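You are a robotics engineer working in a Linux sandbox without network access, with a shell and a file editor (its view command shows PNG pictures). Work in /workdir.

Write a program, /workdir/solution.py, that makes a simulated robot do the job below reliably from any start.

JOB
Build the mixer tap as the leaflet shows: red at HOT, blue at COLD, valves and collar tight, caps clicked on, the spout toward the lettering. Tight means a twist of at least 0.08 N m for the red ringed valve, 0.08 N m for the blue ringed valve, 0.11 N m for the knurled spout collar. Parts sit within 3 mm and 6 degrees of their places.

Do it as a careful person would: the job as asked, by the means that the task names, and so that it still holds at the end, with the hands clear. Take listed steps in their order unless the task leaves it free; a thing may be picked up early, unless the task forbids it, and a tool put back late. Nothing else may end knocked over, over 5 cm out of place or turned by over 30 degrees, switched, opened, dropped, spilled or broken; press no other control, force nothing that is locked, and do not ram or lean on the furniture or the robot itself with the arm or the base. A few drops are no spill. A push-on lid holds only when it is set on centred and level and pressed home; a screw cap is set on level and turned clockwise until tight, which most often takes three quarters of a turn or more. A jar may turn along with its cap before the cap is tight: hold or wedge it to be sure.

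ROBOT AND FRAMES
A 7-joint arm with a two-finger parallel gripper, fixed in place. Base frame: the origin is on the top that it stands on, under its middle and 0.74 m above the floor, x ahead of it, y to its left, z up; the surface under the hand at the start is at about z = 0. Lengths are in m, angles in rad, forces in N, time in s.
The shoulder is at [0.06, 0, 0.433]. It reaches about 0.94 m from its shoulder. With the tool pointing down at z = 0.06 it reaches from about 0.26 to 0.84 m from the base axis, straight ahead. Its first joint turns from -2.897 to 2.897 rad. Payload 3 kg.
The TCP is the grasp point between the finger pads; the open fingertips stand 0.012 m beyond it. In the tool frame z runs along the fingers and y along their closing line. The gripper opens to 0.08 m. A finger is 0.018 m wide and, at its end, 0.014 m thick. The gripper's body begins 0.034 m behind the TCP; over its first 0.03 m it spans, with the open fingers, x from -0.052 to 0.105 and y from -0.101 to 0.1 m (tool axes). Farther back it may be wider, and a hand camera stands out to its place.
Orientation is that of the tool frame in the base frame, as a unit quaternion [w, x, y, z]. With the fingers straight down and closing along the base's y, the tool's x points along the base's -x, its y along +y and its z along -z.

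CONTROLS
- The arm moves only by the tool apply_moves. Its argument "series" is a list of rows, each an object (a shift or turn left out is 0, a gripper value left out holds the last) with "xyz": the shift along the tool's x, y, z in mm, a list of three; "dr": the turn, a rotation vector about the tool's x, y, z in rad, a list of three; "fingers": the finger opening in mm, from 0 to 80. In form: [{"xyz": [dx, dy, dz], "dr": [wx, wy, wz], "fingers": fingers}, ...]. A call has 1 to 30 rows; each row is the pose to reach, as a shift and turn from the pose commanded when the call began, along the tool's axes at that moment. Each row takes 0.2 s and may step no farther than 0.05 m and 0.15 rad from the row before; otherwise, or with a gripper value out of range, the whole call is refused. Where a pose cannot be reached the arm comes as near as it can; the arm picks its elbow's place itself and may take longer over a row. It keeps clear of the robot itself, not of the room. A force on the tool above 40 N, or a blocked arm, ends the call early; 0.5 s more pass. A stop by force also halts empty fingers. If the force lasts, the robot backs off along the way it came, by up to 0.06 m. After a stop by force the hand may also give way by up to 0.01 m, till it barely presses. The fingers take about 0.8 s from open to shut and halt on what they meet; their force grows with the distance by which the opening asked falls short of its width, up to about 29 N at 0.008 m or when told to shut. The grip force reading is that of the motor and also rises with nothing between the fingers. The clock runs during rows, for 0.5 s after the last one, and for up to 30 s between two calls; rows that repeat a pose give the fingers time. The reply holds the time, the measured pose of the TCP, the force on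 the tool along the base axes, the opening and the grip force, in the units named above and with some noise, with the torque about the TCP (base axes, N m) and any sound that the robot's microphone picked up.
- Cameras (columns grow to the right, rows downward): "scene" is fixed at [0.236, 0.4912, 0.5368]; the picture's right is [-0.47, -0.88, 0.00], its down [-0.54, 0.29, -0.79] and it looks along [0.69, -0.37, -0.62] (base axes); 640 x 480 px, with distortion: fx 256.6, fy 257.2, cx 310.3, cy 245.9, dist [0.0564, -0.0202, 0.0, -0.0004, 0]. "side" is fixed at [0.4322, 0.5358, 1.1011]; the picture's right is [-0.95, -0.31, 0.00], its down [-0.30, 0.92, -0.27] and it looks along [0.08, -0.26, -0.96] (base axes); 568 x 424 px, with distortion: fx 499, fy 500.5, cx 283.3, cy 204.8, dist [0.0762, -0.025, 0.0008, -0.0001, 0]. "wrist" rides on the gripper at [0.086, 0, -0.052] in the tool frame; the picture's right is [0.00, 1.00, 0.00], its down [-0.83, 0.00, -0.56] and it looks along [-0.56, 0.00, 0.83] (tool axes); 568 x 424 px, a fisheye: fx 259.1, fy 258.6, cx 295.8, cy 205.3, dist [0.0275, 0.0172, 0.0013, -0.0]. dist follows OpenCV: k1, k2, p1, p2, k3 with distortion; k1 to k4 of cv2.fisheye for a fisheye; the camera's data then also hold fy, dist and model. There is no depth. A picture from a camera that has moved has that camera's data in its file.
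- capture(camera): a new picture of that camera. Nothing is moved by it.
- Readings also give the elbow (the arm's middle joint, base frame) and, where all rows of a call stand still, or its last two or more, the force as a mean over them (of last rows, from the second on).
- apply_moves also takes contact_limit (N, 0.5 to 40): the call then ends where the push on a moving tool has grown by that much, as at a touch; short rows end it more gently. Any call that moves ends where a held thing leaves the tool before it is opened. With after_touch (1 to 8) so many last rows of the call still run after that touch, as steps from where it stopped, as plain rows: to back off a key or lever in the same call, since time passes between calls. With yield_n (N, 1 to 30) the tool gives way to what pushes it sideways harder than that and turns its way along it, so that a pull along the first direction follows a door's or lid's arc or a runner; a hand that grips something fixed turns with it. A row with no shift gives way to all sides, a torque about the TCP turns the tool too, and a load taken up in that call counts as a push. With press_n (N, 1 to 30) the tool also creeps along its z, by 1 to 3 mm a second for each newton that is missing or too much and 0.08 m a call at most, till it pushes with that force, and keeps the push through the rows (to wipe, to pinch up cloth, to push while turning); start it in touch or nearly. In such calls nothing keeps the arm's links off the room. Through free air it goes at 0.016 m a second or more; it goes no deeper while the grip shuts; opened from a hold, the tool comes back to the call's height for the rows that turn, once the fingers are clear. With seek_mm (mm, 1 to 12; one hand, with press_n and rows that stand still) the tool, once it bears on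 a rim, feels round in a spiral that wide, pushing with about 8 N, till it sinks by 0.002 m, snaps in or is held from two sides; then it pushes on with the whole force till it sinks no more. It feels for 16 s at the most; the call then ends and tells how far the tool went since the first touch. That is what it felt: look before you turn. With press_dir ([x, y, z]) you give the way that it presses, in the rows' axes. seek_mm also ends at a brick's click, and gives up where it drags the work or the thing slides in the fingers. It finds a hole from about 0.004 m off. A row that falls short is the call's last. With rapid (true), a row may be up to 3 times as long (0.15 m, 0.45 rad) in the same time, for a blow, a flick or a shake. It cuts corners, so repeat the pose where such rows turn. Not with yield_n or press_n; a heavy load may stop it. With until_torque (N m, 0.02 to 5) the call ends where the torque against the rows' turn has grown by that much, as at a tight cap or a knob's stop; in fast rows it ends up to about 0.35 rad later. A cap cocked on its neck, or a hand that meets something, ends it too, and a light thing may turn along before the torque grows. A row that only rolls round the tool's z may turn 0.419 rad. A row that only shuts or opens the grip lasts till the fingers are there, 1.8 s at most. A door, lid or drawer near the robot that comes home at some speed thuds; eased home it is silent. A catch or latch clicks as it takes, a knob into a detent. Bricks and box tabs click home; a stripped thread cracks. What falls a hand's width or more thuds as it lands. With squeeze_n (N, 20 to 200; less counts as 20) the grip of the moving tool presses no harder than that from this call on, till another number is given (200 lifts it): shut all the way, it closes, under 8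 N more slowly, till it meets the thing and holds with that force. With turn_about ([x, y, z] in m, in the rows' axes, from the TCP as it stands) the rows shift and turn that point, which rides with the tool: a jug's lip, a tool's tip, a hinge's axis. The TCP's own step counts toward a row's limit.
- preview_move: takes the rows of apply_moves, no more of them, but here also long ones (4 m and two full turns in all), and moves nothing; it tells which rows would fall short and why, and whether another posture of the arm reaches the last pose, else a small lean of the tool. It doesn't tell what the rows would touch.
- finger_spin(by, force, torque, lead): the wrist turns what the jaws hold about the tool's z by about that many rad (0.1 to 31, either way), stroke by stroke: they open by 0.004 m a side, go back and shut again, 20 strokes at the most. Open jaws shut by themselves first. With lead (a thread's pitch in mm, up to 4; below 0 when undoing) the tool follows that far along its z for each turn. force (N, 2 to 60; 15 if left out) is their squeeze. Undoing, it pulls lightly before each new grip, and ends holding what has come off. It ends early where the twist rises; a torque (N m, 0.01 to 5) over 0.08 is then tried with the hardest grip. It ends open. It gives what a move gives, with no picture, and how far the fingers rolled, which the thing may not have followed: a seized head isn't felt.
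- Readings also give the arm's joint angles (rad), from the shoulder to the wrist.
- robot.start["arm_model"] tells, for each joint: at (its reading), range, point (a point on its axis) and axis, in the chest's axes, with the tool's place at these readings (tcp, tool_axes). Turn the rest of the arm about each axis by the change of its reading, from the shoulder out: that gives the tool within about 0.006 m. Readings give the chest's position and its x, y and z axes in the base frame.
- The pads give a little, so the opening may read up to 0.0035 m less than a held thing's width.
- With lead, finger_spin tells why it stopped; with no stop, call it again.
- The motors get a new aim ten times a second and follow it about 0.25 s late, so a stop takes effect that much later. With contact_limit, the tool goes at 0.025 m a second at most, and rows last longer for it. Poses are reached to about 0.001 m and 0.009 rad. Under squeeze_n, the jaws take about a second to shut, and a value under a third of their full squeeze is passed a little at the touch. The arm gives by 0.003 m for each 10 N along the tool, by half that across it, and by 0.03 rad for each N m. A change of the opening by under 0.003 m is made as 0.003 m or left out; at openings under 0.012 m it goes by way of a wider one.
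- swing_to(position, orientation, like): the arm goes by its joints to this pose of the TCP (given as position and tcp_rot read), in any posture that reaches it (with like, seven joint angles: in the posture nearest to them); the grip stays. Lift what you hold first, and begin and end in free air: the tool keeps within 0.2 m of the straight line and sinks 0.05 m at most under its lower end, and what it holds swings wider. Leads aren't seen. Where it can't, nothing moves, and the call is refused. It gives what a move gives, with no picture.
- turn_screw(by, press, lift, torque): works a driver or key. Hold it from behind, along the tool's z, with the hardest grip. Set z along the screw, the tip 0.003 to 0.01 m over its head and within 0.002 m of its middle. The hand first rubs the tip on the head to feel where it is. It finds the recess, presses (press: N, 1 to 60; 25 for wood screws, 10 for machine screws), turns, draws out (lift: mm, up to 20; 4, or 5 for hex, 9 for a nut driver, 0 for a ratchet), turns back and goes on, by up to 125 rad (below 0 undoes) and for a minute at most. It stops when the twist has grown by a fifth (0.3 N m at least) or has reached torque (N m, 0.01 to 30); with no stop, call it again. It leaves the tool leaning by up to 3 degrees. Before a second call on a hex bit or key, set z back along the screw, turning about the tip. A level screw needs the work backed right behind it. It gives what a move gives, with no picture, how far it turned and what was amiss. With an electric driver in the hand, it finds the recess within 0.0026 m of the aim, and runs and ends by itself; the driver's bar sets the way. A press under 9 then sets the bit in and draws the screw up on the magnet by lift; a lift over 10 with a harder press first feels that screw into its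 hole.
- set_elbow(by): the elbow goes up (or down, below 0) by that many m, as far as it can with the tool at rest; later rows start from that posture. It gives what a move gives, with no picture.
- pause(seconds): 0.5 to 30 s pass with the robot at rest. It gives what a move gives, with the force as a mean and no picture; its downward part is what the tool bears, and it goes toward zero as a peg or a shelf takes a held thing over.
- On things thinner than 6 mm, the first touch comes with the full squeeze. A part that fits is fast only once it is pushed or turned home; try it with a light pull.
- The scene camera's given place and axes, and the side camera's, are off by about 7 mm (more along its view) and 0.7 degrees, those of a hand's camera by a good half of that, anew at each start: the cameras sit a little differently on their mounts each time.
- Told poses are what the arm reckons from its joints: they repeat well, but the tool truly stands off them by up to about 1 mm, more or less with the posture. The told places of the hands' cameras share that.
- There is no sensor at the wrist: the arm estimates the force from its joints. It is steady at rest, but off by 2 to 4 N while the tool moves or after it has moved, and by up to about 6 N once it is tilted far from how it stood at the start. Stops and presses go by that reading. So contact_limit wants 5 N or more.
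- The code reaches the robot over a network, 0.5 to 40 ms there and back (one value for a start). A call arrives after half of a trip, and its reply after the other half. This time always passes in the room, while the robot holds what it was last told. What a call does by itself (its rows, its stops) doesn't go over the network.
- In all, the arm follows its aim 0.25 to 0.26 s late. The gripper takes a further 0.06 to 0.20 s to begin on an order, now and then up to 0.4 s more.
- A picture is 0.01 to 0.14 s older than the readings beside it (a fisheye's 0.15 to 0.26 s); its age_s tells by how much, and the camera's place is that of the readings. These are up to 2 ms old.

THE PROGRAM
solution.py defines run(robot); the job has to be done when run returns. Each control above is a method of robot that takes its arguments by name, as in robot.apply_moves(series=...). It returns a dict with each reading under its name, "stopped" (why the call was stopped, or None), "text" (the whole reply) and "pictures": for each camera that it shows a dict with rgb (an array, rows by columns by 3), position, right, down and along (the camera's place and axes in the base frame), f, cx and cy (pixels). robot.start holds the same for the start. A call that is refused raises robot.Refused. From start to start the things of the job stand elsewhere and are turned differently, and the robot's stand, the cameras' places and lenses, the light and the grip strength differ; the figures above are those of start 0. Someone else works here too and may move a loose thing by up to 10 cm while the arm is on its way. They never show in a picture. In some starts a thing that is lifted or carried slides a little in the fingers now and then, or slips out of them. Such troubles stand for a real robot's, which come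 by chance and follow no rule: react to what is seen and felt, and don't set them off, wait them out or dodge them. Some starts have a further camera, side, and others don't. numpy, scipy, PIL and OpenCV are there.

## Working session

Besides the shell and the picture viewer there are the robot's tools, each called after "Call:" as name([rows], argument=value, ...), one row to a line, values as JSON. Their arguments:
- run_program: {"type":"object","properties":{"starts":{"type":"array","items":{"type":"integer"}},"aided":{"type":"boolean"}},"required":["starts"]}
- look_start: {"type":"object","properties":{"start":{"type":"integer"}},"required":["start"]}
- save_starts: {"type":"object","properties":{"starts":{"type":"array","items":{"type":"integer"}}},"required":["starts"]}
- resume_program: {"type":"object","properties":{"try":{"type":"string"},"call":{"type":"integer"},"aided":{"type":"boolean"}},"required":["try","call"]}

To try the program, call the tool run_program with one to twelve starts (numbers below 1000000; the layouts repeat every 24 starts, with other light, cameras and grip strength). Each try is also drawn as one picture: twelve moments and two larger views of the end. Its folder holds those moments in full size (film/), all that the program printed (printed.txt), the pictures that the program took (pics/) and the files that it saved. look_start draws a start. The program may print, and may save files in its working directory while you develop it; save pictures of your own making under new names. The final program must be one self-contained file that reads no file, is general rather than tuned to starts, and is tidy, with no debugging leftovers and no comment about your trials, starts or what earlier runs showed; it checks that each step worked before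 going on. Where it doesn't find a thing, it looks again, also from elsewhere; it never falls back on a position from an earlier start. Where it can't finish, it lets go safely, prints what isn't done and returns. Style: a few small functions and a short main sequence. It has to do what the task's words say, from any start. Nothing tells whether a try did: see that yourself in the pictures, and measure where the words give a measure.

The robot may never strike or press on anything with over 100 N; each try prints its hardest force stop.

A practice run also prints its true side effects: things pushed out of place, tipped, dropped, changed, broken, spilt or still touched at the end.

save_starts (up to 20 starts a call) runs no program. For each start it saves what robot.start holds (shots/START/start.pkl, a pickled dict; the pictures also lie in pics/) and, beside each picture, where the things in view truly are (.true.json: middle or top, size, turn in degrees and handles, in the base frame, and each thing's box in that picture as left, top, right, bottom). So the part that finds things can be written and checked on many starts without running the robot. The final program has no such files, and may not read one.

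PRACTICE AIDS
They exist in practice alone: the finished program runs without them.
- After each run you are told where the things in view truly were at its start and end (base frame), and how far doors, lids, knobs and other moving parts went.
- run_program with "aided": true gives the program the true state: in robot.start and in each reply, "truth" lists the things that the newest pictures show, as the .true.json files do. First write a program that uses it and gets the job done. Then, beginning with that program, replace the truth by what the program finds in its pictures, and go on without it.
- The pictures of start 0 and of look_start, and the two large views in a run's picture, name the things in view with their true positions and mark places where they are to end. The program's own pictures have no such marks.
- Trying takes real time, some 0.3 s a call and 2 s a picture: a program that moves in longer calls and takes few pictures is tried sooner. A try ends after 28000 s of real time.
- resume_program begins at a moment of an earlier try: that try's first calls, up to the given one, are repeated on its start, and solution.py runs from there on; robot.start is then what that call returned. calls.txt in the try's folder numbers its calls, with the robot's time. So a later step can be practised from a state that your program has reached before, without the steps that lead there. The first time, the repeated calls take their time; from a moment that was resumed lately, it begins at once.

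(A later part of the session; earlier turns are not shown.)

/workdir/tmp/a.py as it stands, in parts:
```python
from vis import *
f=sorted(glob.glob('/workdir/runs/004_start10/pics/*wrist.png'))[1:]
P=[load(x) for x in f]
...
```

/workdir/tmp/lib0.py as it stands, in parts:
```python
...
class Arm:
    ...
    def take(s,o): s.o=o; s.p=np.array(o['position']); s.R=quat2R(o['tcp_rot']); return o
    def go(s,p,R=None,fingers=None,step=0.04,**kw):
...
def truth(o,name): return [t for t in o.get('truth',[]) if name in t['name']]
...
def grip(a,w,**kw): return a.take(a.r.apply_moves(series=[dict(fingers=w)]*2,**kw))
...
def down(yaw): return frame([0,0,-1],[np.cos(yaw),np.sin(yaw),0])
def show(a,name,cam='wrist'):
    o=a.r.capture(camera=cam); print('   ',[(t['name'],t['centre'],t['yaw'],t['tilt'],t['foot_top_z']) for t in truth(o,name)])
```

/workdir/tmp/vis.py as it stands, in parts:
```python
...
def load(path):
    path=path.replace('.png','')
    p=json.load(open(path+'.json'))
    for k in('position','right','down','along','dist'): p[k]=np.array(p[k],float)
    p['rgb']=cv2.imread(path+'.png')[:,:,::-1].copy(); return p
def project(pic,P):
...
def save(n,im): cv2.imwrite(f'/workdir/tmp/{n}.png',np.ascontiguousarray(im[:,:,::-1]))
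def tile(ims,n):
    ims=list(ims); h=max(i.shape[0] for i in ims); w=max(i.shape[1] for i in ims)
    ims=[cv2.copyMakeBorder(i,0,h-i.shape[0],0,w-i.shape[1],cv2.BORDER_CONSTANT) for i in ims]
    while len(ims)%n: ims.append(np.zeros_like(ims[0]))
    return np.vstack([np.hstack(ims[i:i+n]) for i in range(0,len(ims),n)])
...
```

Call:
run_program(starts=[10], aided=true)

```text
start 10: the program ran to its end; ended at 27 s after 30 calls; force stops 0; side effects: none; picture: runs/006_start10/film.png
truly, at the start (base frame, m): valve shroud middle [0.241, 0.072, 0.012], turned 129.0 degrees; cross handle middle [0.359, 0.125, 0.009], turned -63.0 degrees; valve shroud middle [0.833, 0.002, 0.012], turned 47.0 degrees; cross handle middle [0.646, -0.019, 0.009], turned -143.0 degrees; spout bush middle [0.503, -0.015, 0.02], turned 148.0 degrees; swan neck spout middle [0.816, 0.255, 0.106], turned 90.0 degrees; red ringed valve middle [0.615, 0.307, 0.011], turned 55.0 degrees; red handle cap middle [0.29, 0.213, 0.007], turned 149.0 degrees; blue ringed valve middle [0.63, 0.255, 0.051], turned 0.0 degrees; blue handle cap middle [0.851, 0.147, 0.007], turned -161.0 degrees; knurled spout collar middle [0.857, 0.2, 0.014], turned -7.0 degrees; leaflet middle [0.47, 0.45, 0.133], turned -1.0 degrees
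truly, at the end (base frame, m): valve shroud middle [0.241, 0.072, 0.012], turned 129.0 degrees; cross handle middle [0.359, 0.125, 0.009], turned -63.0 degrees; valve shroud middle [0.833, 0.002, 0.012], turned 47.0 degrees; cross handle middle [0.646, -0.019, 0.009], turned -143.0 degrees; spout bush middle [0.503, -0.015, 0.02], turned 148.0 degrees; swan neck spout middle [0.816, 0.255, 0.106], turned 90.0 degrees; red ringed valve middle [0.615, 0.307, 0.011], turned 55.0 degrees; red handle cap middle [0.29, 0.213, 0.007], turned 149.0 degrees; blue ringed valve middle [0.758, 0.139, 0.039], turned -77.0 degrees; blue handle cap middle [0.851, 0.147, 0.007], turned -161.0 degrees; knurled spout collar middle [0.857, 0.2, 0.014], turned -7.0 degrees; leaflet middle [0.47, 0.45, 0.133], turned -1.0 degrees
0.4, 0.9] T=[-0.12, -0.08, 0.12] w=0.0201 g=37.2 stop=None {'mean force': [0.33, 0.2, 0.89]}
    [('blue ringed valve', [0.63, 0.255, 0.051], 0.0, 0, [0.016, 0.085])]
lift: t=9.4 p=[630.  254.8 129.4] F=[-0.5, 0.9, -0.1] T=[0.05, -0.12, 0.14] w=0.0201 g=37.1 stop=None {}
    [('blue ringed valve', [0.63, 0.255, 0.127], 0.0, 0, [0.092, 0.161])]
   fine [ 0.8 -0.3 -0.3] [ 0.002  0.006 -0.008]
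    [('blue ringed valve', [0.685, 0.12, 0.115], 0.0, 0, [0.081, 0.15])]
touch: t=14.0 p=[685.6 119.7 111. ] F=[-0.1, 0.4, 2.1] T=[-0.04, -0.22, 0.18] w=0.0201 g=37.5 stop=stopped in row 6: the force on the tool changed by as much as was asked; the commanded pose now lies on the row's line, as far along as the tool got {'stopped in row 6': "the force on the tool changed by as much as was asked; the commanded pose now lies on the row's line, as far along as the tool got"}
    [('blue ringed valve', [0.685, 0.12, 0.109], 0.0, 0, [0.074, 0.143])]
press: t=15.6 p=[685.6 119.7 111. ] F=[-0.3, 1.2, 5.2] T=[-0.03, -0.26, 0.17] w=0.0201 g=36.4 stop=None {'mean force': [-1.63, 0.31, 6.47]}
    [('blue ringed valve', [0.685, 0.12, 0.109], 0.0, 0, [0.074, 0.143])]
open: t=17.2 p=[685.6 119.5 110.9] F=[0.0, 0.5, 1.5] T=[-0.1, -0.33, 0.17] w=0.0401 g=0.0 stop=None {'mean force': [-0.08, 0.38, 1.6]}
    [('blue ringed valve', [0.758, 0.139, 0.039], -77.0, 90, [0.028, 0.049])]
spin: t=20.7 p=[685.9 119.3 111. ] F=[-1.1, 0.4, -1.0] T=[-0.03, -0.41, 0.14] w=0.0 g=0.0 stop=the jaws are shut, and hold nothing {'mean force': [-1.07, 0.26, -1.09], 'fingers rolled': 0.0, 'strokes': 0}
    [('blue ringed valve', [0.758, 0.139, 0.039], -77.0, 90, [0.028, 0.049])]
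spin: t=22.8 p=[685.9 119.3 111. ] F=[-1.1, 0.3, -1.1] T=[-0.03, -0.41, 0.13] w=0.0 g=0.1 stop=the jaws are shut, and hold nothing {'mean force': [-1.08, 0.29, -1.11], 'fingers rolled': 0.0, 'strokes': 0}
    [('blue ringed valve', [0.758, 0.139, 0.039], -77.0, 90, [0.028, 0.049])]
spin: t=24.8 p=[685.9 119.3 111. ] F=[-1.0, 0.3, -1.1] T=[-0.03, -0.42, 0.14] w=0.0 g=0.1 stop=the jaws are shut, and hold nothing {'mean force': [-1.08, 0.3, -1.1], 'fingers rolled': 0.0, 'strokes': 0}
    [('blue ringed valve', [0.758, 0.139, 0.039], -77.0, 90, [0.028, 0.049])]
spin: t=26.9 p=[685.9 119.3 111. ] F=[-1.2, 0.4, -1.1] T=[-0.05, -0.43, 0.15] w=0.0 g=0.2 stop=the jaws are shut, and hold nothing {'mean force': [-1.09, 0.29, -1.1], 'fingers rolled': 0.0, 'strokes': 0}
    [('blue ringed valve', [0.758, 0.139, 0.039], -77.0, 90, [0.028, 0.049])]
```

```bash
cd /workdir; cat $(ls -d runs/* | tail -1)/printed.txt
```

```text
   fine [0.  0.1 0. ] [-0.008 -0.002  0.008]
   fine [ 0.  -0.6  0.7] [0.004 0.002 0.006]
at: t=7.1 p=[630.  254.4  53.2] F=[0.5, -0.5, 1.0] T=[0.0, -0.05, 0.13] w=0.04 g=0.0 stop=None {}
    [('blue ringed valve', [0.63, 0.255, 0.051], 0.0, 0, [0.016, 0.085])]
grip: t=8.5 p=[630.5 254.7  53.1] F=[0.4, 0.4, 0.9] T=[-0.12, -0.08, 0.12] w=0.0201 g=37.2 stop=None {'mean force': [0.33, 0.2, 0.89]}
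    [('blue ringed valve', [0.63, 0.255, 0.051], 0.0, 0, [0.016, 0.085])]
lift: t=9.4 p=[630.  254.8 129.4] F=[-0.5, 0.9, -0.1] T=[0.05, -0.12, 0.14] w=0.0201 g=37.1 stop=None {}
    [('blue ringed valve', [0.63, 0.255, 0.127], 0.0, 0, [0.092, 0.161])]
   fine [ 0.8 -0.3 -0.3] [ 0.002  0.006 -0.008]
    [('blue ringed valve', [0.685, 0.12, 0.115], 0.0, 0, [0.081, 0.15])]
touch: t=14.0 p=[685.6 119.7 111. ] F=[-0.1, 0.4, 2.1] T=[-0.04, -0.22, 0.18] w=0.0201 g=37.5 stop=stopped in row 6: the force on the tool changed by as much as was asked; the commanded pose now lies on the row's line, as far along as the tool got {'stopped in row 6': "the force on the tool changed by as much as was asked; the commanded pose now lies on the row's line, as far along as the tool got"}
    [('blue ringed valve', [0.685, 0.12, 0.109], 0.0, 0, [0.074, 0.143])]
press: t=15.6 p=[685.6 119.7 111. ] F=[-0.3, 1.2, 5.2] T=[-0.03, -0.26, 0.17] w=0.0201 g=36.4 stop=None {'mean force': [-1.63, 0.31, 6.47]}
    [('blue ringed valve', [0.685, 0.12, 0.109], 0.0, 0, [0.074, 0.143])]
open: t=17.2 p=[685.6 119.5 110.9] F=[0.0, 0.5, 1.5] T=[-0.1, -0.33, 0.17] w=0.0401 g=0.0 stop=None {'mean force': [-0.08, 0.38, 1.6]}
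    [('blue ringed valve', [0.758, 0.139, 0.039], -77.0, 90, [0.028, 0.049])]
spin: t=20.7 p=[685.9 119.3 111. ] F=[-1.1, 0.4, -1.0] T=[-0.03, -0.41, 0.14] w=0.0 g=0.0 stop=the jaws are shut, and hold nothing {'mean force': [-1.07, 0.26, -1.09], 'fingers rolled': 0.0, 'strokes': 0}
    [('blue ringed valve', [0.758, 0.139, 0.039], -77.0, 90, [0.028, 0.049])]
spin: t=22.8 p=[685.9 119.3 111. ] F=[-1.1, 0.3, -1.1] T=[-0.03, -0.41, 0.13] w=0.0 g=0.1 stop=the jaws are shut, and hold nothing {'mean force': [-1.08, 0.29, -1.11], 'fingers rolled': 0.0, 'strokes': 0}
    [('blue ringed valve', [0.758, 0.139, 0.039], -77.0, 90, [0.028, 0.049])]
spin: t=24.8 p=[685.9 119.3 111. ] F=[-1.0, 0.3, -1.1] T=[-0.03, -0.42, 0.14] w=0.0 g=0.1 stop=the jaws are shut, and hold nothing {'mean force': [-1.08, 0.3, -1.1], 'fingers rolled': 0.0, 'strokes': 0}
    [('blue ringed valve', [0.758, 0.139, 0.039], -77.0, 90, [0.028, 0.049])]
spin: t=26.9 p=[685.9 119.3 111. ] F=[-1.2, 0.4, -1.1] T=[-0.05, -0.43, 0.15] w=0.0 g=0.2 stop=the jaws are shut, and hold nothing {'mean force': [-1.09, 0.29, -1.1], 'fingers rolled': 0.0, 'strokes': 0}
    [('blue ringed valve', [0.758, 0.139, 0.039], -77.0, 90, [0.028, 0.049])]
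```

```bash
cd /workdir; cat > tmp/last.py <<'E'
import sys
from vis import *
D=sorted(glob.glob('/workdir/runs/*'))[-1] if len(sys.argv)<2 or sys.argv[1]=='-' else glob.glob(f'/workdir/runs/{sys.argv[1]}*')[0]
f=sorted(glob.glob(D+'/pics/*wrist.png'))
if len(sys.argv)>2: f=eval('f['+sys.argv[2]+']') if ':' in sys.argv[2] else [f[int(i)] for i in sys.argv[2].split(',')]
ims=[]
for x in f:
    im=load(x)['rgb'][::-1,::-1]
    if len(sys.argv)>3: im=cv2.resize(im[30:270,150:400],None,fx=1.5,fy=1.5,interpolation=cv2.INTER_CUBIC)
    im=im.copy(); cv2.putText(im,x.split('/')[-1][:-10],(5,20),0,.6,(255,255,0),2); ims.append(im)
save('a',tile(ims,5 if len(sys.argv)>3 else 3))
E
cd tmp; python3 last.py - 1:9 z
```

```text
(no output)
```

View /workdir/tmp/a.png

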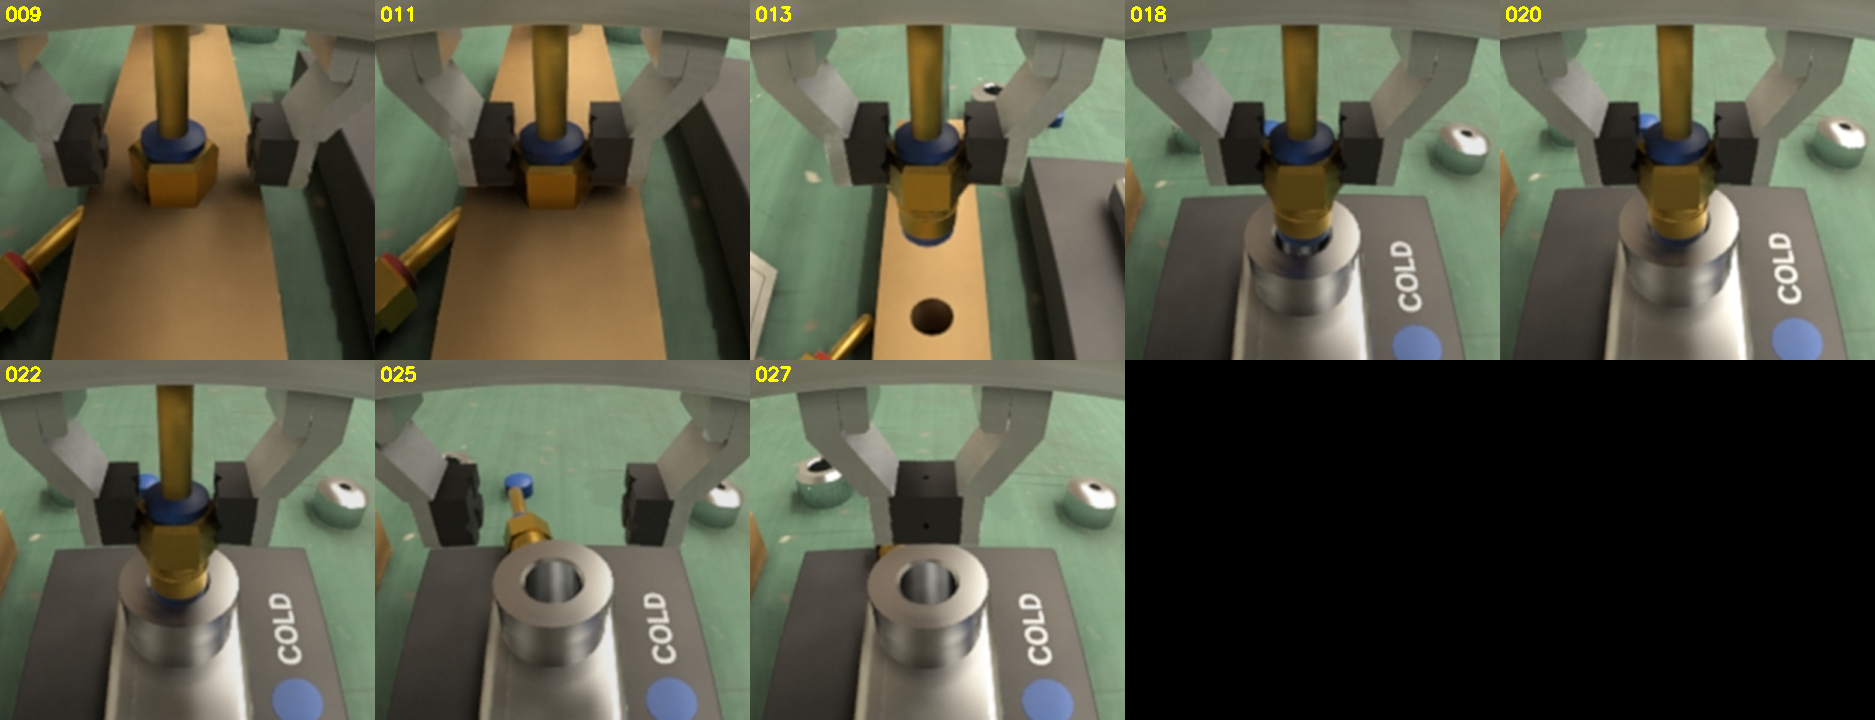

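```bash
cd /workdir; cat >> tmp/lib0.py <<'E'
def tap_truth(robot):
    s=truth(robot.start,'swan')[0]; yaw=np.radians(s['yaw']-90); R=Rot.from_rotvec([0,0,yaw]).as_matrix()
    return np.array([*s['centre'][:2],0])-R@[0.216,0.135,0],R,yaw
E
cat tmp/lib0.py > solution.py; cat >> solution.py <<'E'
def run(robot):
    a=Arm(robot); c,T,yaw=tap_truth(robot)
    az=np.arctan2(c[1],c[0]-0.06)
    log=[]
    def snap():
        a.take(robot.pause(seconds=.5)); o=robot.capture(camera='wrist'); log.append((a.o['position'],a.o['tcp_rot'],a.o['joint angles'],a.o['width'],o['pictures']['wrist']))
    a.go([a.p[0],a.p[1],0.33])
    for h,t,ys in [(0.30,[0,-0.03],[-1.2,0.4,2.0,3.0]),(0.16,[-0.02,-0.04],[3.0,2.0,1.0,0,-1.2])]:
        for y in ys:
            a.go(c+T@[*t,h],down(az+np.pi+y)); snap()
    for x in (-0.085,0,0.085):
        for y in (-1.0,0.5,2):
            a.go(c+T@[x,0,0.115],down(az+np.pi+y)); snap()
    for w in (60,40,20,0):
        grip(a,w); snap()
    pickle.dump(log,open('log.pkl','wb'))
    p=c+T@[0,0,0.15]; R=down(az+np.pi)
    for k in range(8):
        a.go(p,R); e=(np.round((a.p-p)*1000,2),np.round(Rot.from_matrix(a.R@R.T).as_rotvec(),4)); a.take(robot.pause(seconds=.5)); print(e,np.round((a.p-p)*1000,2))
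    for ax in (0,1,2):
      out=[]
      for s in [1]*6+[-1]*8:
        d=[0,0,0]; d[ax]=0.25*s; a.take(robot.apply_moves(series=[dict(xyz=d)])); out.append(np.round(R.T@(a.p-p)*1000,1).tolist())
      print(out)
E
```

```text
(no output)
```

Call:
run_program(starts=[10,19,22], aided=true)

```text
start 10: the program ran to its end; ended at 124 s after 125 calls; force stops 0; side effects: none; picture: runs/007_start10/film.png
truly, at the start (base frame, m): valve shroud middle [0.241, 0.072, 0.012], turned 129.0 degrees; cross handle middle [0.359, 0.125, 0.009], turned -63.0 degrees; valve shroud middle [0.833, 0.002, 0.012], turned 47.0 degrees; cross handle middle [0.646, -0.019, 0.009], turned -143.0 degrees; spout bush middle [0.503, -0.015, 0.02], turned 148.0 degrees; swan neck spout middle [0.816, 0.255, 0.106], turned 90.0 degrees; red ringed valve middle [0.615, 0.307, 0.011], turned 55.0 degrees; red handle cap middle [0.29, 0.213, 0.007], turned 149.0 degrees; blue ringed valve middle [0.63, 0.255, 0.051], turned 0.0 degrees; blue handle cap middle [0.851, 0.147, 0.007], turned -161.0 degrees; knurled spout collar middle [0.857, 0.2, 0.014], turned -7.0 degrees; leaflet middle [0.47, 0.45, 0.133], turned -1.0 degrees
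truly, at the end (base frame, m): valve shroud middle [0.241, 0.072, 0.012], turned 129.0 degrees; cross handle middle [0.359, 0.125, 0.009], turned -63.0 degrees; valve shroud middle [0.833, 0.002, 0.012], turned 47.0 degrees; cross handle middle [0.646, -0.019, 0.009], turned -143.0 degrees; spout bush middle [0.503, -0.015, 0.02], turned 148.0 degrees; swan neck spout middle [0.816, 0.255, 0.106], turned 90.0 degrees; red ringed valve middle [0.615, 0.307, 0.011], turned 55.0 degrees; red handle cap middle [0.29, 0.213, 0.007], turned 149.0 degrees; blue ringed valve middle [0.63, 0.255, 0.051], turned 0.0 degrees; blue handle cap middle [0.851, 0.147, 0.007], turned -161.0 degrees; knurled spout collar middle [0.857, 0.2, 0.014], turned -7.0 degrees; leaflet middle [0.47, 0.45, 0.133], turned -1.0 degrees
(array([-0.4,  0.3, -0.1]), array([ 0.0002, -0.002 , -0.0042])) [-0.4  0.4 -0.4]
(array([ 0.5, -0.2,  0.8]), array([-0.002 , -0.0002, -0.0002])) [ 0.4 -0.2  0.6]
(array([-0.4,  0.6, -0.4]), array([-0.002 , -0.0002, -0.0002])) [-0.3  0.6 -0.2]
(array([-0.1, -0.7, -0.7]), array([ 0.0062, -0.0013,  0.0018])) [ 0.2 -0.5 -0.6]
(array([ 0.2, -0.6,  0.6]), array([ 0.0062, -0.0013,  0.0018])) [ 0.2 -0.6  0.5]
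(array([-0.6,  0.3,  0.4]), array([-0.0082,  0.0011,  0.0018])) [-0.6  0.4  0.4]
(array([ 0.1, -0.1, -0.6]), array([ 0.0062, -0.0013,  0.0018])) [ 0.1 -0.2 -0.7]
(array([ 0.1, -0.3,  0.3]), array([-0.0079, -0.0009, -0.0084])) [ 0.  -0.1  0.3]
[[0.0, -0.1, -0.3], [0.0, -0.1, -0.3], [0.0, -0.1, -0.3], [0.0, -0.1, -0.3], [0.9, -0.4, -0.3], [1.4, 0.5, -0.4], [1.3, 0.4, -0.4], [1.3, 0.4, -0.3], [0.5, 0.1, -0.2], [0.5, 0.2, -0.3], [0.5, 0.2, -0.3], [0.5, 0.2, -0.3], [0.5, 0.2, -0.3], [-0.3, 0.1, -0.4]]
[[-0.4, 0.2, -0.5], [-0.4, 0.2, -0.5], [-0.4, 0.2, -0.5], [0.1, 1.1, -0.2], [-0.0, 1.1, -0.3], [-0.9, 1.8, -0.4], [-0.8, 1.8, -0.4], [-0.9, 1.7, -0.4], [0.1, 0.9, -0.2], [-0.5, 0.4, -0.2], [-0.5, 0.7, -0.3], [-0.4, 0.6, -0.3], [-1.0, -0.2, -0.4], [-0.9, -0.2, -0.3]]
[[-0.9, -0.2, -0.3], [-0.9, -0.2, -0.3], [-0.9, -0.2, -0.3], [-0.9, -0.2, 0.7], [-0.9, -0.2, 0.6], [-0.9, -0.2, 0.6], [-0.9, -0.2, 0.6], [-0.9, -0.2, 0.6], [-0.9, -0.2, 0.6], [-0.9, -0.2, 0.6], [-1.1, -0.0, -0.5], [-1.1, -0.0, -0.4], [-1.1, -0.0, -0.4], [-1.1, -0.0, -0.4]]

start 19: the program ran to its end; ended at 121 s after 125 calls; force stops 0; side effects: none; picture: runs/007_start19/film.png
truly, at the start (base frame, m): valve shroud middle [0.43, 0.733, 0.012], turned -120.0 degrees; cross handle middle [0.241, 0.672, 0.009], turned -32.0 degrees; valve shroud middle [0.185, 0.388, 0.012], turned 127.0 degrees; cross handle middle [0.227, 0.078, 0.009], turned -3.0 degrees; spout bush middle [0.171, 0.536, 0.02], turned -33.0 degrees; swan neck spout middle [0.455, 0.184, 0.106], turned 0.0 degrees; red ringed valve middle [0.405, 0.4, 0.011], turned 3.0 degrees; red handle cap middle [0.397, 0.674, 0.007], turned -137.0 degrees; blue ringed valve middle [0.503, 0.31, 0.011], turned 162.0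 degrees; blue handle cap middle [0.285, 0.156, 0.007], turned 8.0 degrees; knurled spout collar middle [0.363, -0.048, 0.014], turned 107.0 degrees
truly, at the end (base frame, m): valve shroud middle [0.43, 0.733, 0.012], turned -120.0 degrees; cross handle middle [0.241, 0.672, 0.009], turned -32.0 degrees; valve shroud middle [0.185, 0.388, 0.012], turned 127.0 degrees; cross handle middle [0.227, 0.078, 0.009], turned -3.0 degrees; spout bush middle [0.171, 0.536, 0.02], turned -33.0 degrees; swan neck spout middle [0.455, 0.184, 0.106], turned 0.0 degrees; red ringed valve middle [0.405, 0.4, 0.011], turned 3.0 degrees; red handle cap middle [0.397, 0.674, 0.007], turned -137.0 degrees; blue ringed valve middle [0.503, 0.31, 0.011], turned 162.0 degrees; blue handle cap middle [0.285, 0.156, 0.007], turned 8.0 degrees; knurled spout collar middle [0.363, -0.048, 0.014], turned 107.0 degrees; leaflet middle [0.623, 0.601, 0.133], turned -76.0 degrees
(array([-0.1, -0.3,  0.7]), array([ 0.0001, -0.0045, -0.0027])) [-0.3 -0.3  0.8]
(array([-0.2, -0.3, -0.2]), array([0.0045, 0.0002, 0.0027])) [-0.2 -0.4 -0.2]
(array([ 0.6,  0.4, -0.3]), array([-0.0021,  0.008 , -0.0063])) [ 0.6  0.4 -0.3]
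(array([-0.5, -0.6, -0.2]), array([-0.0016, -0.0054,  0.0027])) [-0.5 -0.6 -0.2]
(array([ 0.4,  0.1, -0.5]), array([0.0035, 0.0019, 0.0044])) [ 0.5  0.1 -0.3]
(array([-0.3,  0.9,  0.9]), array([-0.0072,  0.0007,  0.0027])) [-0.4  0.3  0.5]
(array([-0.6,  0.1, -0.4]), array([ 0.0026,  0.0037, -0.0045])) [-0.4  0.  -0.3]
(array([ 0.1, -0.5,  0.1]), array([-0.0035, -0.0019, -0.0045])) [ 0.1 -0.4  0.1]
[[0.3, -0.3, -0.1], [0.3, -0.3, -0.1], [0.3, -0.3, -0.1], [0.3, -0.3, -0.1], [1.1, -0.2, -0.3], [1.0, -0.2, -0.3], [1.1, -0.2, -0.3], [1.0, -0.2, -0.3], [0.4, -0.4, -0.3], [0.4, -0.4, -0.4], [0.4, -0.4, -0.4], [0.4, -0.4, -0.4], [-0.4, -0.4, -0.2], [-0.4, -0.4, -0.2]]
[[-0.4, -0.4, -0.2], [-0.6, 0.5, -0.2], [-0.6, 0.5, -0.2], [-0.7, 0.4, -0.2], [-0.7, 0.4, -0.2], [-0.7, 0.4, -0.2], [-0.7, 0.4, -0.2], [-0.7, 0.4, -0.2], [-0.7, 0.4, -0.2], [-0.7, 0.4, -0.2], [-0.7, 0.4, -0.2], [-0.8, -0.7, -0.1], [-0.8, -0.7, -0.1], [-0.8, -0.7, -0.1]]
[[-0.8, -0.7, -0.1], [-0.8, -0.7, -0.1], [-0.8, -0.7, -0.1], [-0.7, -0.5, 0.8], [-0.7, -0.5, 0.7], [-0.7, -0.5, 0.7], [-0.7, -0.5, 0.7], [-0.7, -0.5, 0.7], [-0.7, -0.5, 0.7], [-0.7, -0.5, 0.2], [-0.7, -0.5, 0.3], [-0.7, -0.5, 0.3], [-0.7, -0.5, 0.3], [-0.7, -0.5, 0.3]]

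start 22: the program ran to its end; ended at 125 s after 125 calls; force stops 0; side effects: none; picture: runs/007_start22/film.png
truly, at the start (base frame, m): valve shroud middle [0.654, 0.334, 0.012], turned 117.0 degrees; cross handle middle [0.756, 0.134, 0.009], turned -47.0 degrees; valve shroud middle [0.444, 0.136, 0.012], turned -159.0 degrees; cross handle middle [0.295, -0.012, 0.009], turned 5.0 degrees; spout bush middle [0.52, 0.264, 0.02], turned 157.0 degrees; swan neck spout middle [0.487, -0.156, 0.106], turned -45.0 degrees; red ringed valve middle [0.63, 0.051, 0.011], turned -63.0 degrees; red handle cap middle [0.678, 0.271, 0.007], turned 39.0 degrees; blue ringed valve middle [0.638, -0.068, 0.011], turned 128.0 degrees; blue handle cap middle [0.454, -0.09, 0.007], turned 78.0 degrees; knurled spout collar middle [0.364, -0.119, 0.014], turned -8.0 degrees
truly, at the end (base frame, m): valve shroud middle [0.654, 0.334, 0.012], turned 117.0 degrees; cross handle middle [0.756, 0.134, 0.009], turned -47.0 degrees; valve shroud middle [0.444, 0.136, 0.012], turned -159.0 degrees; cross handle middle [0.295, -0.012, 0.009], turned 5.0 degrees; spout bush middle [0.52, 0.264, 0.02], turned 157.0 degrees; swan neck spout middle [0.487, -0.156, 0.106], turned -45.0 degrees; red ringed valve middle [0.63, 0.051, 0.011], turned -63.0 degrees; red handle cap middle [0.678, 0.271, 0.007], turned 39.0 degrees; blue ringed valve middle [0.638, -0.068, 0.011], turned 128.0 degrees; blue handle cap middle [0.454, -0.09, 0.007], turned 78.0 degrees; knurled spout collar middle [0.364, -0.119, 0.014], turned -8.0 degrees; leaflet middle [0.827, -0.071, 0.133], turned -135.0 degrees
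(array([ 0.52, -0.69, -0.4 ]), array([ 0.0038,  0.0024, -0.0059])) [ 0.32 -0.59 -0.3 ]
(array([ 0.32, -0.59, -0.3 ]), array([ 0.0038,  0.0024, -0.0019])) [ 0.32 -0.59 -0.3 ]
(array([-0.98,  0.51,  0.7 ]), array([-0.0062,  0.0014, -0.0019])) [-0.88  0.41  0.6 ]
(array([-0.08,  0.61, -0.7 ]), array([-0.0054, -0.0065, -0.0019])) [ 0.12  0.61 -0.4 ]
(array([ 0.62, -0.49,  0.9 ]), array([0.0038, 0.0024, 0.0082])) [ 0.42 -0.49  0.7 ]
(array([ 0.32, -0.39, -0.4 ]), array([ 0.0038,  0.0024, -0.0019])) [ 0.32 -0.49 -0.2 ]
(array([ 0.32,  0.61, -0.7 ]), array([ 0.0038,  0.0024, -0.0019])) [ 0.32  0.51 -0.7 ]
(array([-0.88,  0.71,  0.5 ]), array([-0.0062,  0.0014, -0.0019])) [-0.78  0.61  0.4 ]
[[0.6, 0.7, -0.4], [0.6, 0.7, -0.4], [0.6, 0.7, -0.4], [1.7, 0.5, -0.5], [1.6, 0.5, -0.5], [1.6, 0.5, -0.4], [1.6, 0.5, -0.5], [1.6, 0.5, -0.5], [1.6, 0.5, -0.5], [0.4, 0.7, -0.4], [0.6, 0.7, -0.4], [0.5, 0.7, -0.4], [0.5, 0.7, -0.4], [0.5, 0.7, -0.4]]
[[0.5, 0.7, -0.4], [0.5, 0.7, -0.4], [0.5, 0.7, -0.4], [0.5, 0.7, -0.4], [0.5, 0.7, -0.4], [0.5, 1.5, -0.4], [0.6, 1.5, -0.4], [0.6, 1.5, -0.4], [0.7, 0.6, -0.4], [0.7, 0.6, -0.4], [0.7, 0.6, -0.5], [0.7, 0.6, -0.5], [0.7, 0.6, -0.5], [0.6, -0.3, -0.3]]
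[[0.6, -0.2, -0.3], [0.6, -0.2, -0.3], [0.6, -0.2, -0.3], [0.6, -0.2, -0.3], [0.7, -0.2, 0.8], [0.7, -0.2, 0.7], [0.7, -0.2, 0.7], [0.7, -0.2, 0.7], [0.8, -0.4, -0.5], [0.9, -0.3, -0.3], [0.8, -0.4, -0.3], [0.8, -0.4, -0.3], [0.8, -0.4, -0.3], [0.7, -0.2, -1.5]]
```

```bash
cd /workdir
cat > tmp/cal.py <<'E'
from vis import *
from scipy.spatial.transform import Rotation as Rot
from scipy.optimize import least_squares
from scipy.ndimage import map_coordinates
def corr(pic,h):
    C=np.column_stack([pic['right'],pic['down'],pic['along']]); q=dict(pic); q['position']=pic['position']+C@h[:3]
    C=C@Rot.from_rotvec(h[3:6]).as_matrix(); q['right'],q['down'],q['along']=C.T; return q
def circ(c,r,n=48):
    t=np.arange(n)*2*np.pi/n; return np.asarray(c)+r*np.column_stack([np.cos(t),np.sin(t),0*t]), np.column_stack([-np.sin(t),np.cos(t),0*t])
def line(a,b,n=30):
    t=np.linspace(0.03,.97,n)[:,None]; a=np.array(a);b=np.array(b); return a+(b-a)*t, np.tile((b-a)/np.linalg.norm(b-a),(n,1))
G0=dict(zp=.025,xr=-.114,xb=.064,yd=-.05,rd=.011,px=.088,zb=.074,ro=.019,ri=.0095,zm=.074,mo=.0165,mi=.0135,hx=.155,y0=-.07,y1=.065,zr=.035,ry0=.11,ry1=.16,rx0=-.07,rx1=.19,h1=-.04,hy=.135,hr=.0097)
def model(g):
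    z=g['zp']; zr=g['zr']
    return [circ([g['xr'],g['yd'],z],g['rd']),circ([g['xb'],g['yd'],z],g['rd']),
      circ([-g['px'],0,g['zb']],g['ro']),circ([g['px'],0,g['zb']],g['ro']),circ([-g['px'],0,g['zb']],g['ri']),circ([g['px'],0,g['zb']],g['ri']),
      circ([0,0,g['zm']],g['mo']),circ([0,0,g['zm']],g['mi']),
      line([-g['hx'],g['y0'],z],[g['hx'],g['y0'],z]),line([-g['hx'],g['y1'],z],[g['hx'],g['y1'],z]),line([-g['hx'],g['y0'],z],[-g['hx'],g['y1'],z]),line([g['hx'],g['y0'],z],[g['hx'],g['y1'],z]),
      line([g['rx0'],g['ry0'],zr],[g['rx1'],g['ry0'],zr]),line([g['rx0'],g['ry1'],zr],[g['rx1'],g['ry1'],zr]),line([g['rx0'],g['ry0'],zr],[g['rx0'],g['ry1'],zr]),line([g['rx1'],g['ry0'],zr],[g['rx1'],g['ry1'],zr]),circ([g['h1'],g['hy'],zr],g['hr'])]
def place(P,t): return P@Rot.from_rotvec([0,0,t[2]]).as_matrix().T+[t[0],t[1],0]
def edges(pic,P,T,rng):
    uv=project(pic,P); t=project(pic,P+1e-4*T)-uv; n=np.column_stack([t[:,1],-t[:,0]]); n/=np.linalg.norm(n,axis=1,keepdims=True)
    s=np.arange(-rng-1,rng+1.01,.25); S=(uv[:,None]+s[None,:,None]*n[:,None]).astype(np.float32)
    im=pic.setdefault('g',cv2.GaussianBlur(pic['rgb'].astype(np.float32),(0,0),.7))
    v=cv2.remap(im,S[...,0],S[...,1],cv2.INTER_CUBIC); g=np.linalg.norm(v[:,4:]-v[:,:-4],axis=2); s=s[2:-2]
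    k=np.argmax(g*np.exp(-.5*(s/rng)**2),1); k=np.clip(k,2,len(s)-3); i=np.arange(len(k))
    a,b,c=g[i,k-2],g[i,k],g[i,k+2]; d=s[k]+.5*np.clip(.5*(a-c)/(a-2*b+c-1e-6),-1,1)
    ok=(b>6)&(b>=a)&(b>=c)&(uv[:,1]>6)&(uv[:,1]<262)&(np.hypot(uv[:,0]-290,uv[:,1]-205)<265)
    return uv+d[:,None]*n,n,ok
if __name__=='__main__':
  runs={10:(.6,.12,0),19:(.32,.4,-np.pi/2),22:(.5443,.0922,np.radians(-135))}
  L={s:[l[4] for l in pickle.load(open(f'/workdir/runs/007_start{s}/log.pkl','rb'))][:18] for s in runs}
  K=list(G0); x=np.concatenate([[G0[k] for k in K]]+[[*runs[s],0,0,0,0,0,0] for s in runs]); nk=len(K)
  def pts(x,j):
    m=model(dict(zip(K,x))); t=x[nk+9*j:nk+9*j+3]
    return place(np.vstack([a for a,b in m]),t),place(np.vstack([b for a,b in m]),[0,0,t[2]]),np.concatenate([[i]*len(a) for i,(a,b) in enumerate(m)])
  for rng in (10,7,5,3,2,1.5,1.5):
    E=[]
    for j,s in enumerate(runs):
        P,T,ids=pts(x,j)
        for p in L[s]:
            q=corr(p,x[nk+9*j+3:nk+9*j+9]); E.append(edges(q,P,T,rng)); p['g']=q['g']
    def res(x):
        out=[];e=iter(E)
        for j,s in enumerate(runs):
            P,T,ids=pts(x,j)
            for p in L[s]:
                uv,n,ok=next(e); out.append(((project(corr(p,x[nk+9*j+3:nk+9*j+9]),P)-uv)*n).sum(1)*ok)
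        return np.concatenate(out)
    x=least_squares(res,x,loss='cauchy',f_scale=rng/4,x_scale=1e-3,max_nfev=6).x
    r=res(x); print(rng,np.median(abs(r[r!=0])))
  print({k:round(v*1000,2) for k,v in zip(K,x)}); print(np.round(x[nk:].reshape(3,9)*1000,2))
  r=r.reshape(54,-1); print([round(np.median(abs(r[:,ids==i][r[:,ids==i]!=0])),2) for i in range(ids.max()+1)]); print([round(np.median(abs(a[a!=0])),2) for a in r])
  pickle.dump((K,x),open('cal.pkl','wb'))
  ims=[]
  for j,i in [(0,4),(0,9),(1,12),(2,16)]:
    s=list(runs)[j]; p=corr(L[s][i],x[nk+9*j+3:nk+9*j+9]); im=cv2.resize(p['rgb'][:300],None,fx=1.6,fy=1.6,interpolation=cv2.INTER_CUBIC)
    for u in project(p,pts(x,j)[0]): cv2.circle(im,tuple(((u+.5)*1.6).astype(int)),1,(0,255,255),-1)
    ims.append(im)
  save('a',tile(ims,2))
E
cd tmp; time python3 cal.py | sed 's/np.float64//g'
```

```text
10 0.9901918585411641
7 0.45051481158770534
5 0.406057541761078
3 0.3236334983820828
2 0.2560130871532771
1.5 0.2188501904218321
1.5 0.21702691564278884
{'zp': (33.98), 'xr': (-113.99), 'xb': (66.05), 'yd': (-48.1), 'rd': (10.94), 'px': (89.96), 'zb': (79.92), 'ro': (20.02), 'ri': (10.6), 'zm': (84.6), 'mo': (12.83), 'mi': (12.83), 'hx': (158.98), 'y0': (-69.38), 'y1': (68.9), 'zr': (41.85), 'ry0': (109.54), 'ry1': (159.54), 'rx0': (-69.93), 'rx1': (189.84), 'h1': (-39.95), 'hy': (134.66), 'hr': (9.44)}
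[[ 5.99520e+02  1.19790e+02 -7.40000e-01 -1.69000e+00  7.36000e+00
  -8.47000e+00 -3.60000e-01  8.00000e-01 -2.90000e-01]
 [ 3.19350e+02  4.00010e+02 -1.57007e+03  2.19000e+00  8.17000e+00
  -8.05000e+00  7.68000e+00  3.80000e+00 -1.08700e+01]
 [ 5.45000e+02  9.16100e+01 -2.35634e+03 -3.20000e+00  6.81000e+00
  -1.62100e+01 -5.33000e+00  8.60000e-01  6.00000e-02]]
[(0.17), (0.19), (0.2), (0.21), (0.24), (0.23), (0.29), (0.3), (0.32), (0.26), (0.25), (0.27), (0.18), (0.18), (0.11), (0.19), (0.16)]
[(0.31), (0.27), (0.29), (0.28), (0.16), (0.19), (0.2), (0.25), (0.23), (0.22), (0.35), (0.2), (0.38), (0.25), (0.22), (0.28), (0.17), (0.3), (0.17), (0.19), (0.24), (0.23), (0.18), (0.21), (0.18), (0.19), (0.22), (0.23), (0.22), (0.28), (0.19), (0.16), (0.22), (0.23), (0.18), (0.25), (0.17), (0.19), (0.32), (0.28), (0.21), (0.19), (0.18), (0.15), (0.22), (0.17), (0.2), (0.22), (0.21), (0.22), (0.25), (0.23), (0.3), (0.26)]
real	0m14.626s
user	0m20.931s
sys	0m0.723s
```

View /workdir/tmp/a.png

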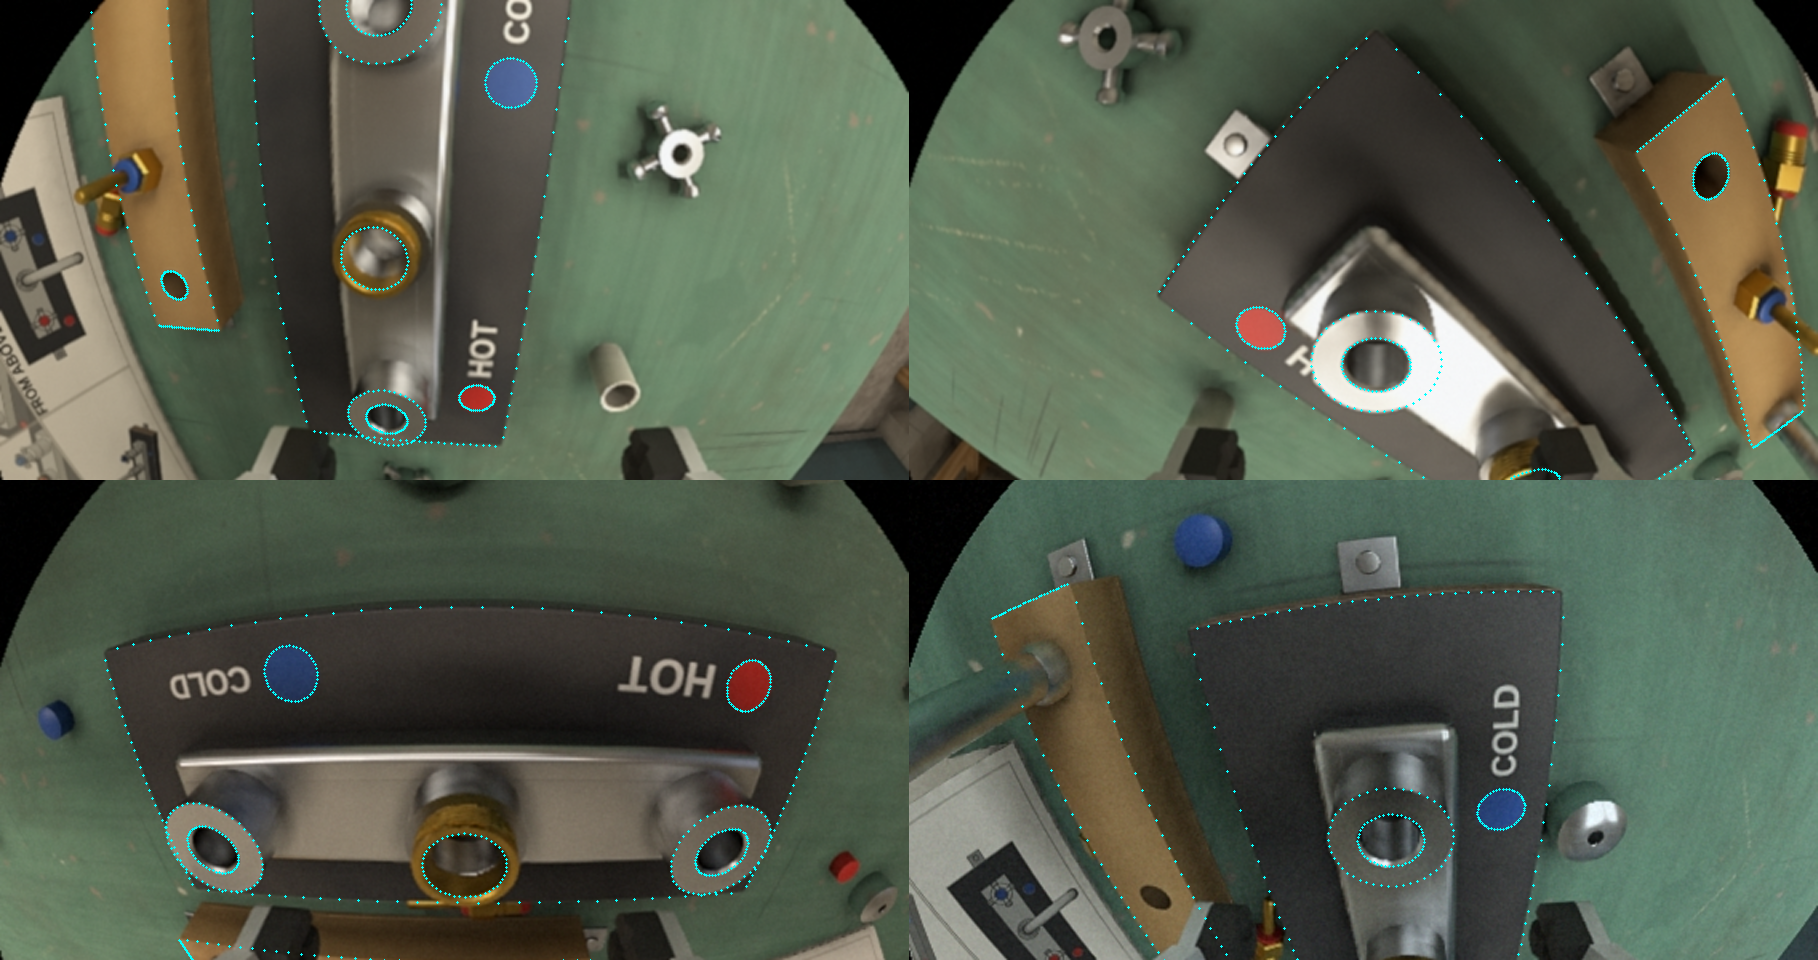

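```bash
cd /workdir
cat >> tmp/lib0.py <<'E'
def fine(a,p,R,tol=0.00045):
    for k in range(8):
        a.go(p,R)
        if np.linalg.norm((a.p-p)[:2])<tol: break
    print('   fine',k,np.round((a.p-p)*1000,2),np.round(Rot.from_matrix(a.R@R.T).as_rotvec(),4))
def rep(a,tag):
    o=a.o; print(f"{tag}: t={o['clock']} p={np.round(a.p*1000,1)} F={o['contact_force']} T={o['torque']} w={o['width']} stop={(o['stopped'] or '')[:150]}", {k[:30]:(v[:200] if isinstance(v,str) else v) for k,v in o.items() if not k.startswith('stopped') and k not in('text','clock','position','tcp_rot','contact_force','torque','width','grip_force','joint angles','elbow','chest position','chest axes','truth','pictures',"joints allow a turn about the tool's z of")})
E
cat tmp/lib0.py > solution.py; cat >> solution.py <<'E'
def run(robot):
    a=Arm(robot); R=down(np.pi)
    a.go([0.63,0.255,0.3],R,fingers=40); a.go([0.63,0.255,0.11],R); fine(a,[0.63,0.255,0.0525],R); 
    grip(a,0); rep(a,'grip')
    a.go([0.63,0.255,0.13],R)
    fine(a,[0.69,0.12,0.116],R); show(a,'blue ringed')
    a.go([0.69,0.12,0.085],R,step=0.002,contact_limit=6); rep(a,'touch'); show(a,'blue ringed')
    a.take(robot.apply_moves(series=[{}]*5,press_n=8)); rep(a,'press'); show(a,'blue ringed')
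    grip(a,40); rep(a,'open'); show(a,'blue ringed')
    for k in range(4):
        a.take(robot.finger_spin(by=12,force=15,torque=0.12,lead=1.5)); rep(a,'spin'); show(a,'blue ringed')
E
```

```text
(no output)
```

Call:
run_program(starts=[10], aided=true)

```text
start 10: the program ran to its end; ended at 123 s after 22 calls; force stops 0; side effects: cold valve is still touched; picture: runs/008_start10/film.png
truly, at the start (base frame, m): valve shroud middle [0.241, 0.072, 0.012], turned 129.0 degrees; cross handle middle [0.359, 0.125, 0.009], turned -63.0 degrees; valve shroud middle [0.833, 0.002, 0.012], turned 47.0 degrees; cross handle middle [0.646, -0.019, 0.009], turned -143.0 degrees; spout bush middle [0.503, -0.015, 0.02], turned 148.0 degrees; swan neck spout middle [0.816, 0.255, 0.106], turned 90.0 degrees; red ringed valve middle [0.615, 0.307, 0.011], turned 55.0 degrees; red handle cap middle [0.29, 0.213, 0.007], turned 149.0 degrees; blue ringed valve middle [0.63, 0.255, 0.051], turned 0.0 degrees; blue handle cap middle [0.851, 0.147, 0.007], turned -161.0 degrees; knurled spout collar middle [0.857, 0.2, 0.014], turned -7.0 degrees; leaflet middle [0.47, 0.45, 0.133], turned -1.0 degrees
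truly, at the end (base frame, m): valve shroud middle [0.241, 0.072, 0.012], turned 129.0 degrees; cross handle middle [0.359, 0.125, 0.009], turned -63.0 degrees; valve shroud middle [0.833, 0.002, 0.012], turned 47.0 degrees; cross handle middle [0.646, -0.019, 0.009], turned -143.0 degrees; spout bush middle [0.503, -0.015, 0.02], turned 148.0 degrees; swan neck spout middle [0.816, 0.255, 0.106], turned 90.0 degrees; red ringed valve middle [0.615, 0.307, 0.011], turned 55.0 degrees; red handle cap middle [0.29, 0.213, 0.007], turned 149.0 degrees; blue ringed valve middle [0.69, 0.12, 0.089], turned 1.0 degrees; blue handle cap middle [0.851, 0.147, 0.007], turned -161.0 degrees; knurled spout collar middle [0.857, 0.2, 0.014], turned -7.0 degrees; leaflet middle [0.47, 0.45, 0.133], turned -1.0 degrees
   fine 1 [-0.3 -0.3  0.1] [-0.008 -0.002  0.008]
grip: t=6.3 p=[629.6 254.7  52.6] F=[0.1, 0.1, 1.2] T=[-0.06, -0.13, 0.03] w=0.0201 stop= {'mean force': [0.21, 0.08, 1.23]}
   fine 0 [ 0.   0.1 -0.9] [ 0.002 -0.004  0.002]
    [('blue ringed valve', [0.691, 0.12, 0.113], 0.0, 1, [0.079, 0.148])]
touch: t=11.7 p=[689.2 119.8  96.1] F=[0.2, 0.1, 2.7] T=[-0.18, -0.06, 0.1] w=0.0201 stop=stopped in row 13: the force on the tool changed by as much as was asked; the commanded pose now lies on the row's line, as far along as the tool got {}
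    [('blue ringed valve', [0.69, 0.12, 0.094], 0.0, 0, [0.06, 0.129])]
press: t=13.3 p=[689.2 119.8  96.1] F=[-1.7, 0.0, 6.8] T=[-0.19, -0.03, 0.1] w=0.0201 stop= {'mean force': [-2.42, -0.53, 6.91]}
    [('blue ringed valve', [0.69, 0.12, 0.094], 0.0, 0, [0.06, 0.129])]
open: t=14.9 p=[689.2 119.8  96. ] F=[0.9, 0.5, 2.1] T=[-0.13, -0.07, 0.09] w=0.0401 stop= {'mean force': [0.83, 0.58, 2.05]}
    [('blue ringed valve', [0.69, 0.12, 0.094], 0.0, 0, [0.06, 0.129])]
spin: t=64.1 p=[689.8 119.7  91.1] F=[0.2, 0.6, 1.0] T=[0.05, -0.07, 0.08] w=0.0324 stop= {'mean force': [0.15, 0.68, 0.9], 'fingers rolled': 12.008, 'strokes': 6}
    [('blue ringed valve', [0.69, 0.12, 0.091], 32.0, 0, [0.056, 0.125])]
spin: t=99.1 p=[689.8 119.8  89.2] F=[0.3, 1.8, 1.7] T=[-0.09, -0.12, 0.19] w=0.0324 stop=the twist at the wrist rose to the torque asked for {'mean force': [0.26, 1.86, 1.69], 'fingers rolled': 6.72, 'strokes': 5}
    [('blue ringed valve', [0.69, 0.12, 0.089], 3.0, 0, [0.054, 0.123])]
spin: t=110.9 p=[689.7 119.7  89.2] F=[0.3, 0.4, 1.2] T=[0.06, -0.26, 0.18] w=0.0324 stop=the twist at the wrist rose to the torque asked for {'mean force': [0.24, 0.21, 1.23], 'fingers rolled': 0.035, 'strokes': 2}
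    [('blue ringed valve', [0.69, 0.12, 0.089], 1.0, 0, [0.054, 0.123])]
spin: t=122.8 p=[689.6 119.4  89.2] F=[0.8, 0.9, 1.2] T=[0.01, -0.14, -0.06] w=0.0324 stop=the twist at the wrist rose to the torque asked for {'mean force': [0.71, 0.75, 1.27], 'fingers rolled': 0.0, 'strokes': 2}
    [('blue ringed valve', [0.69, 0.12, 0.089], 1.0, 0, [0.054, 0.123])]
```

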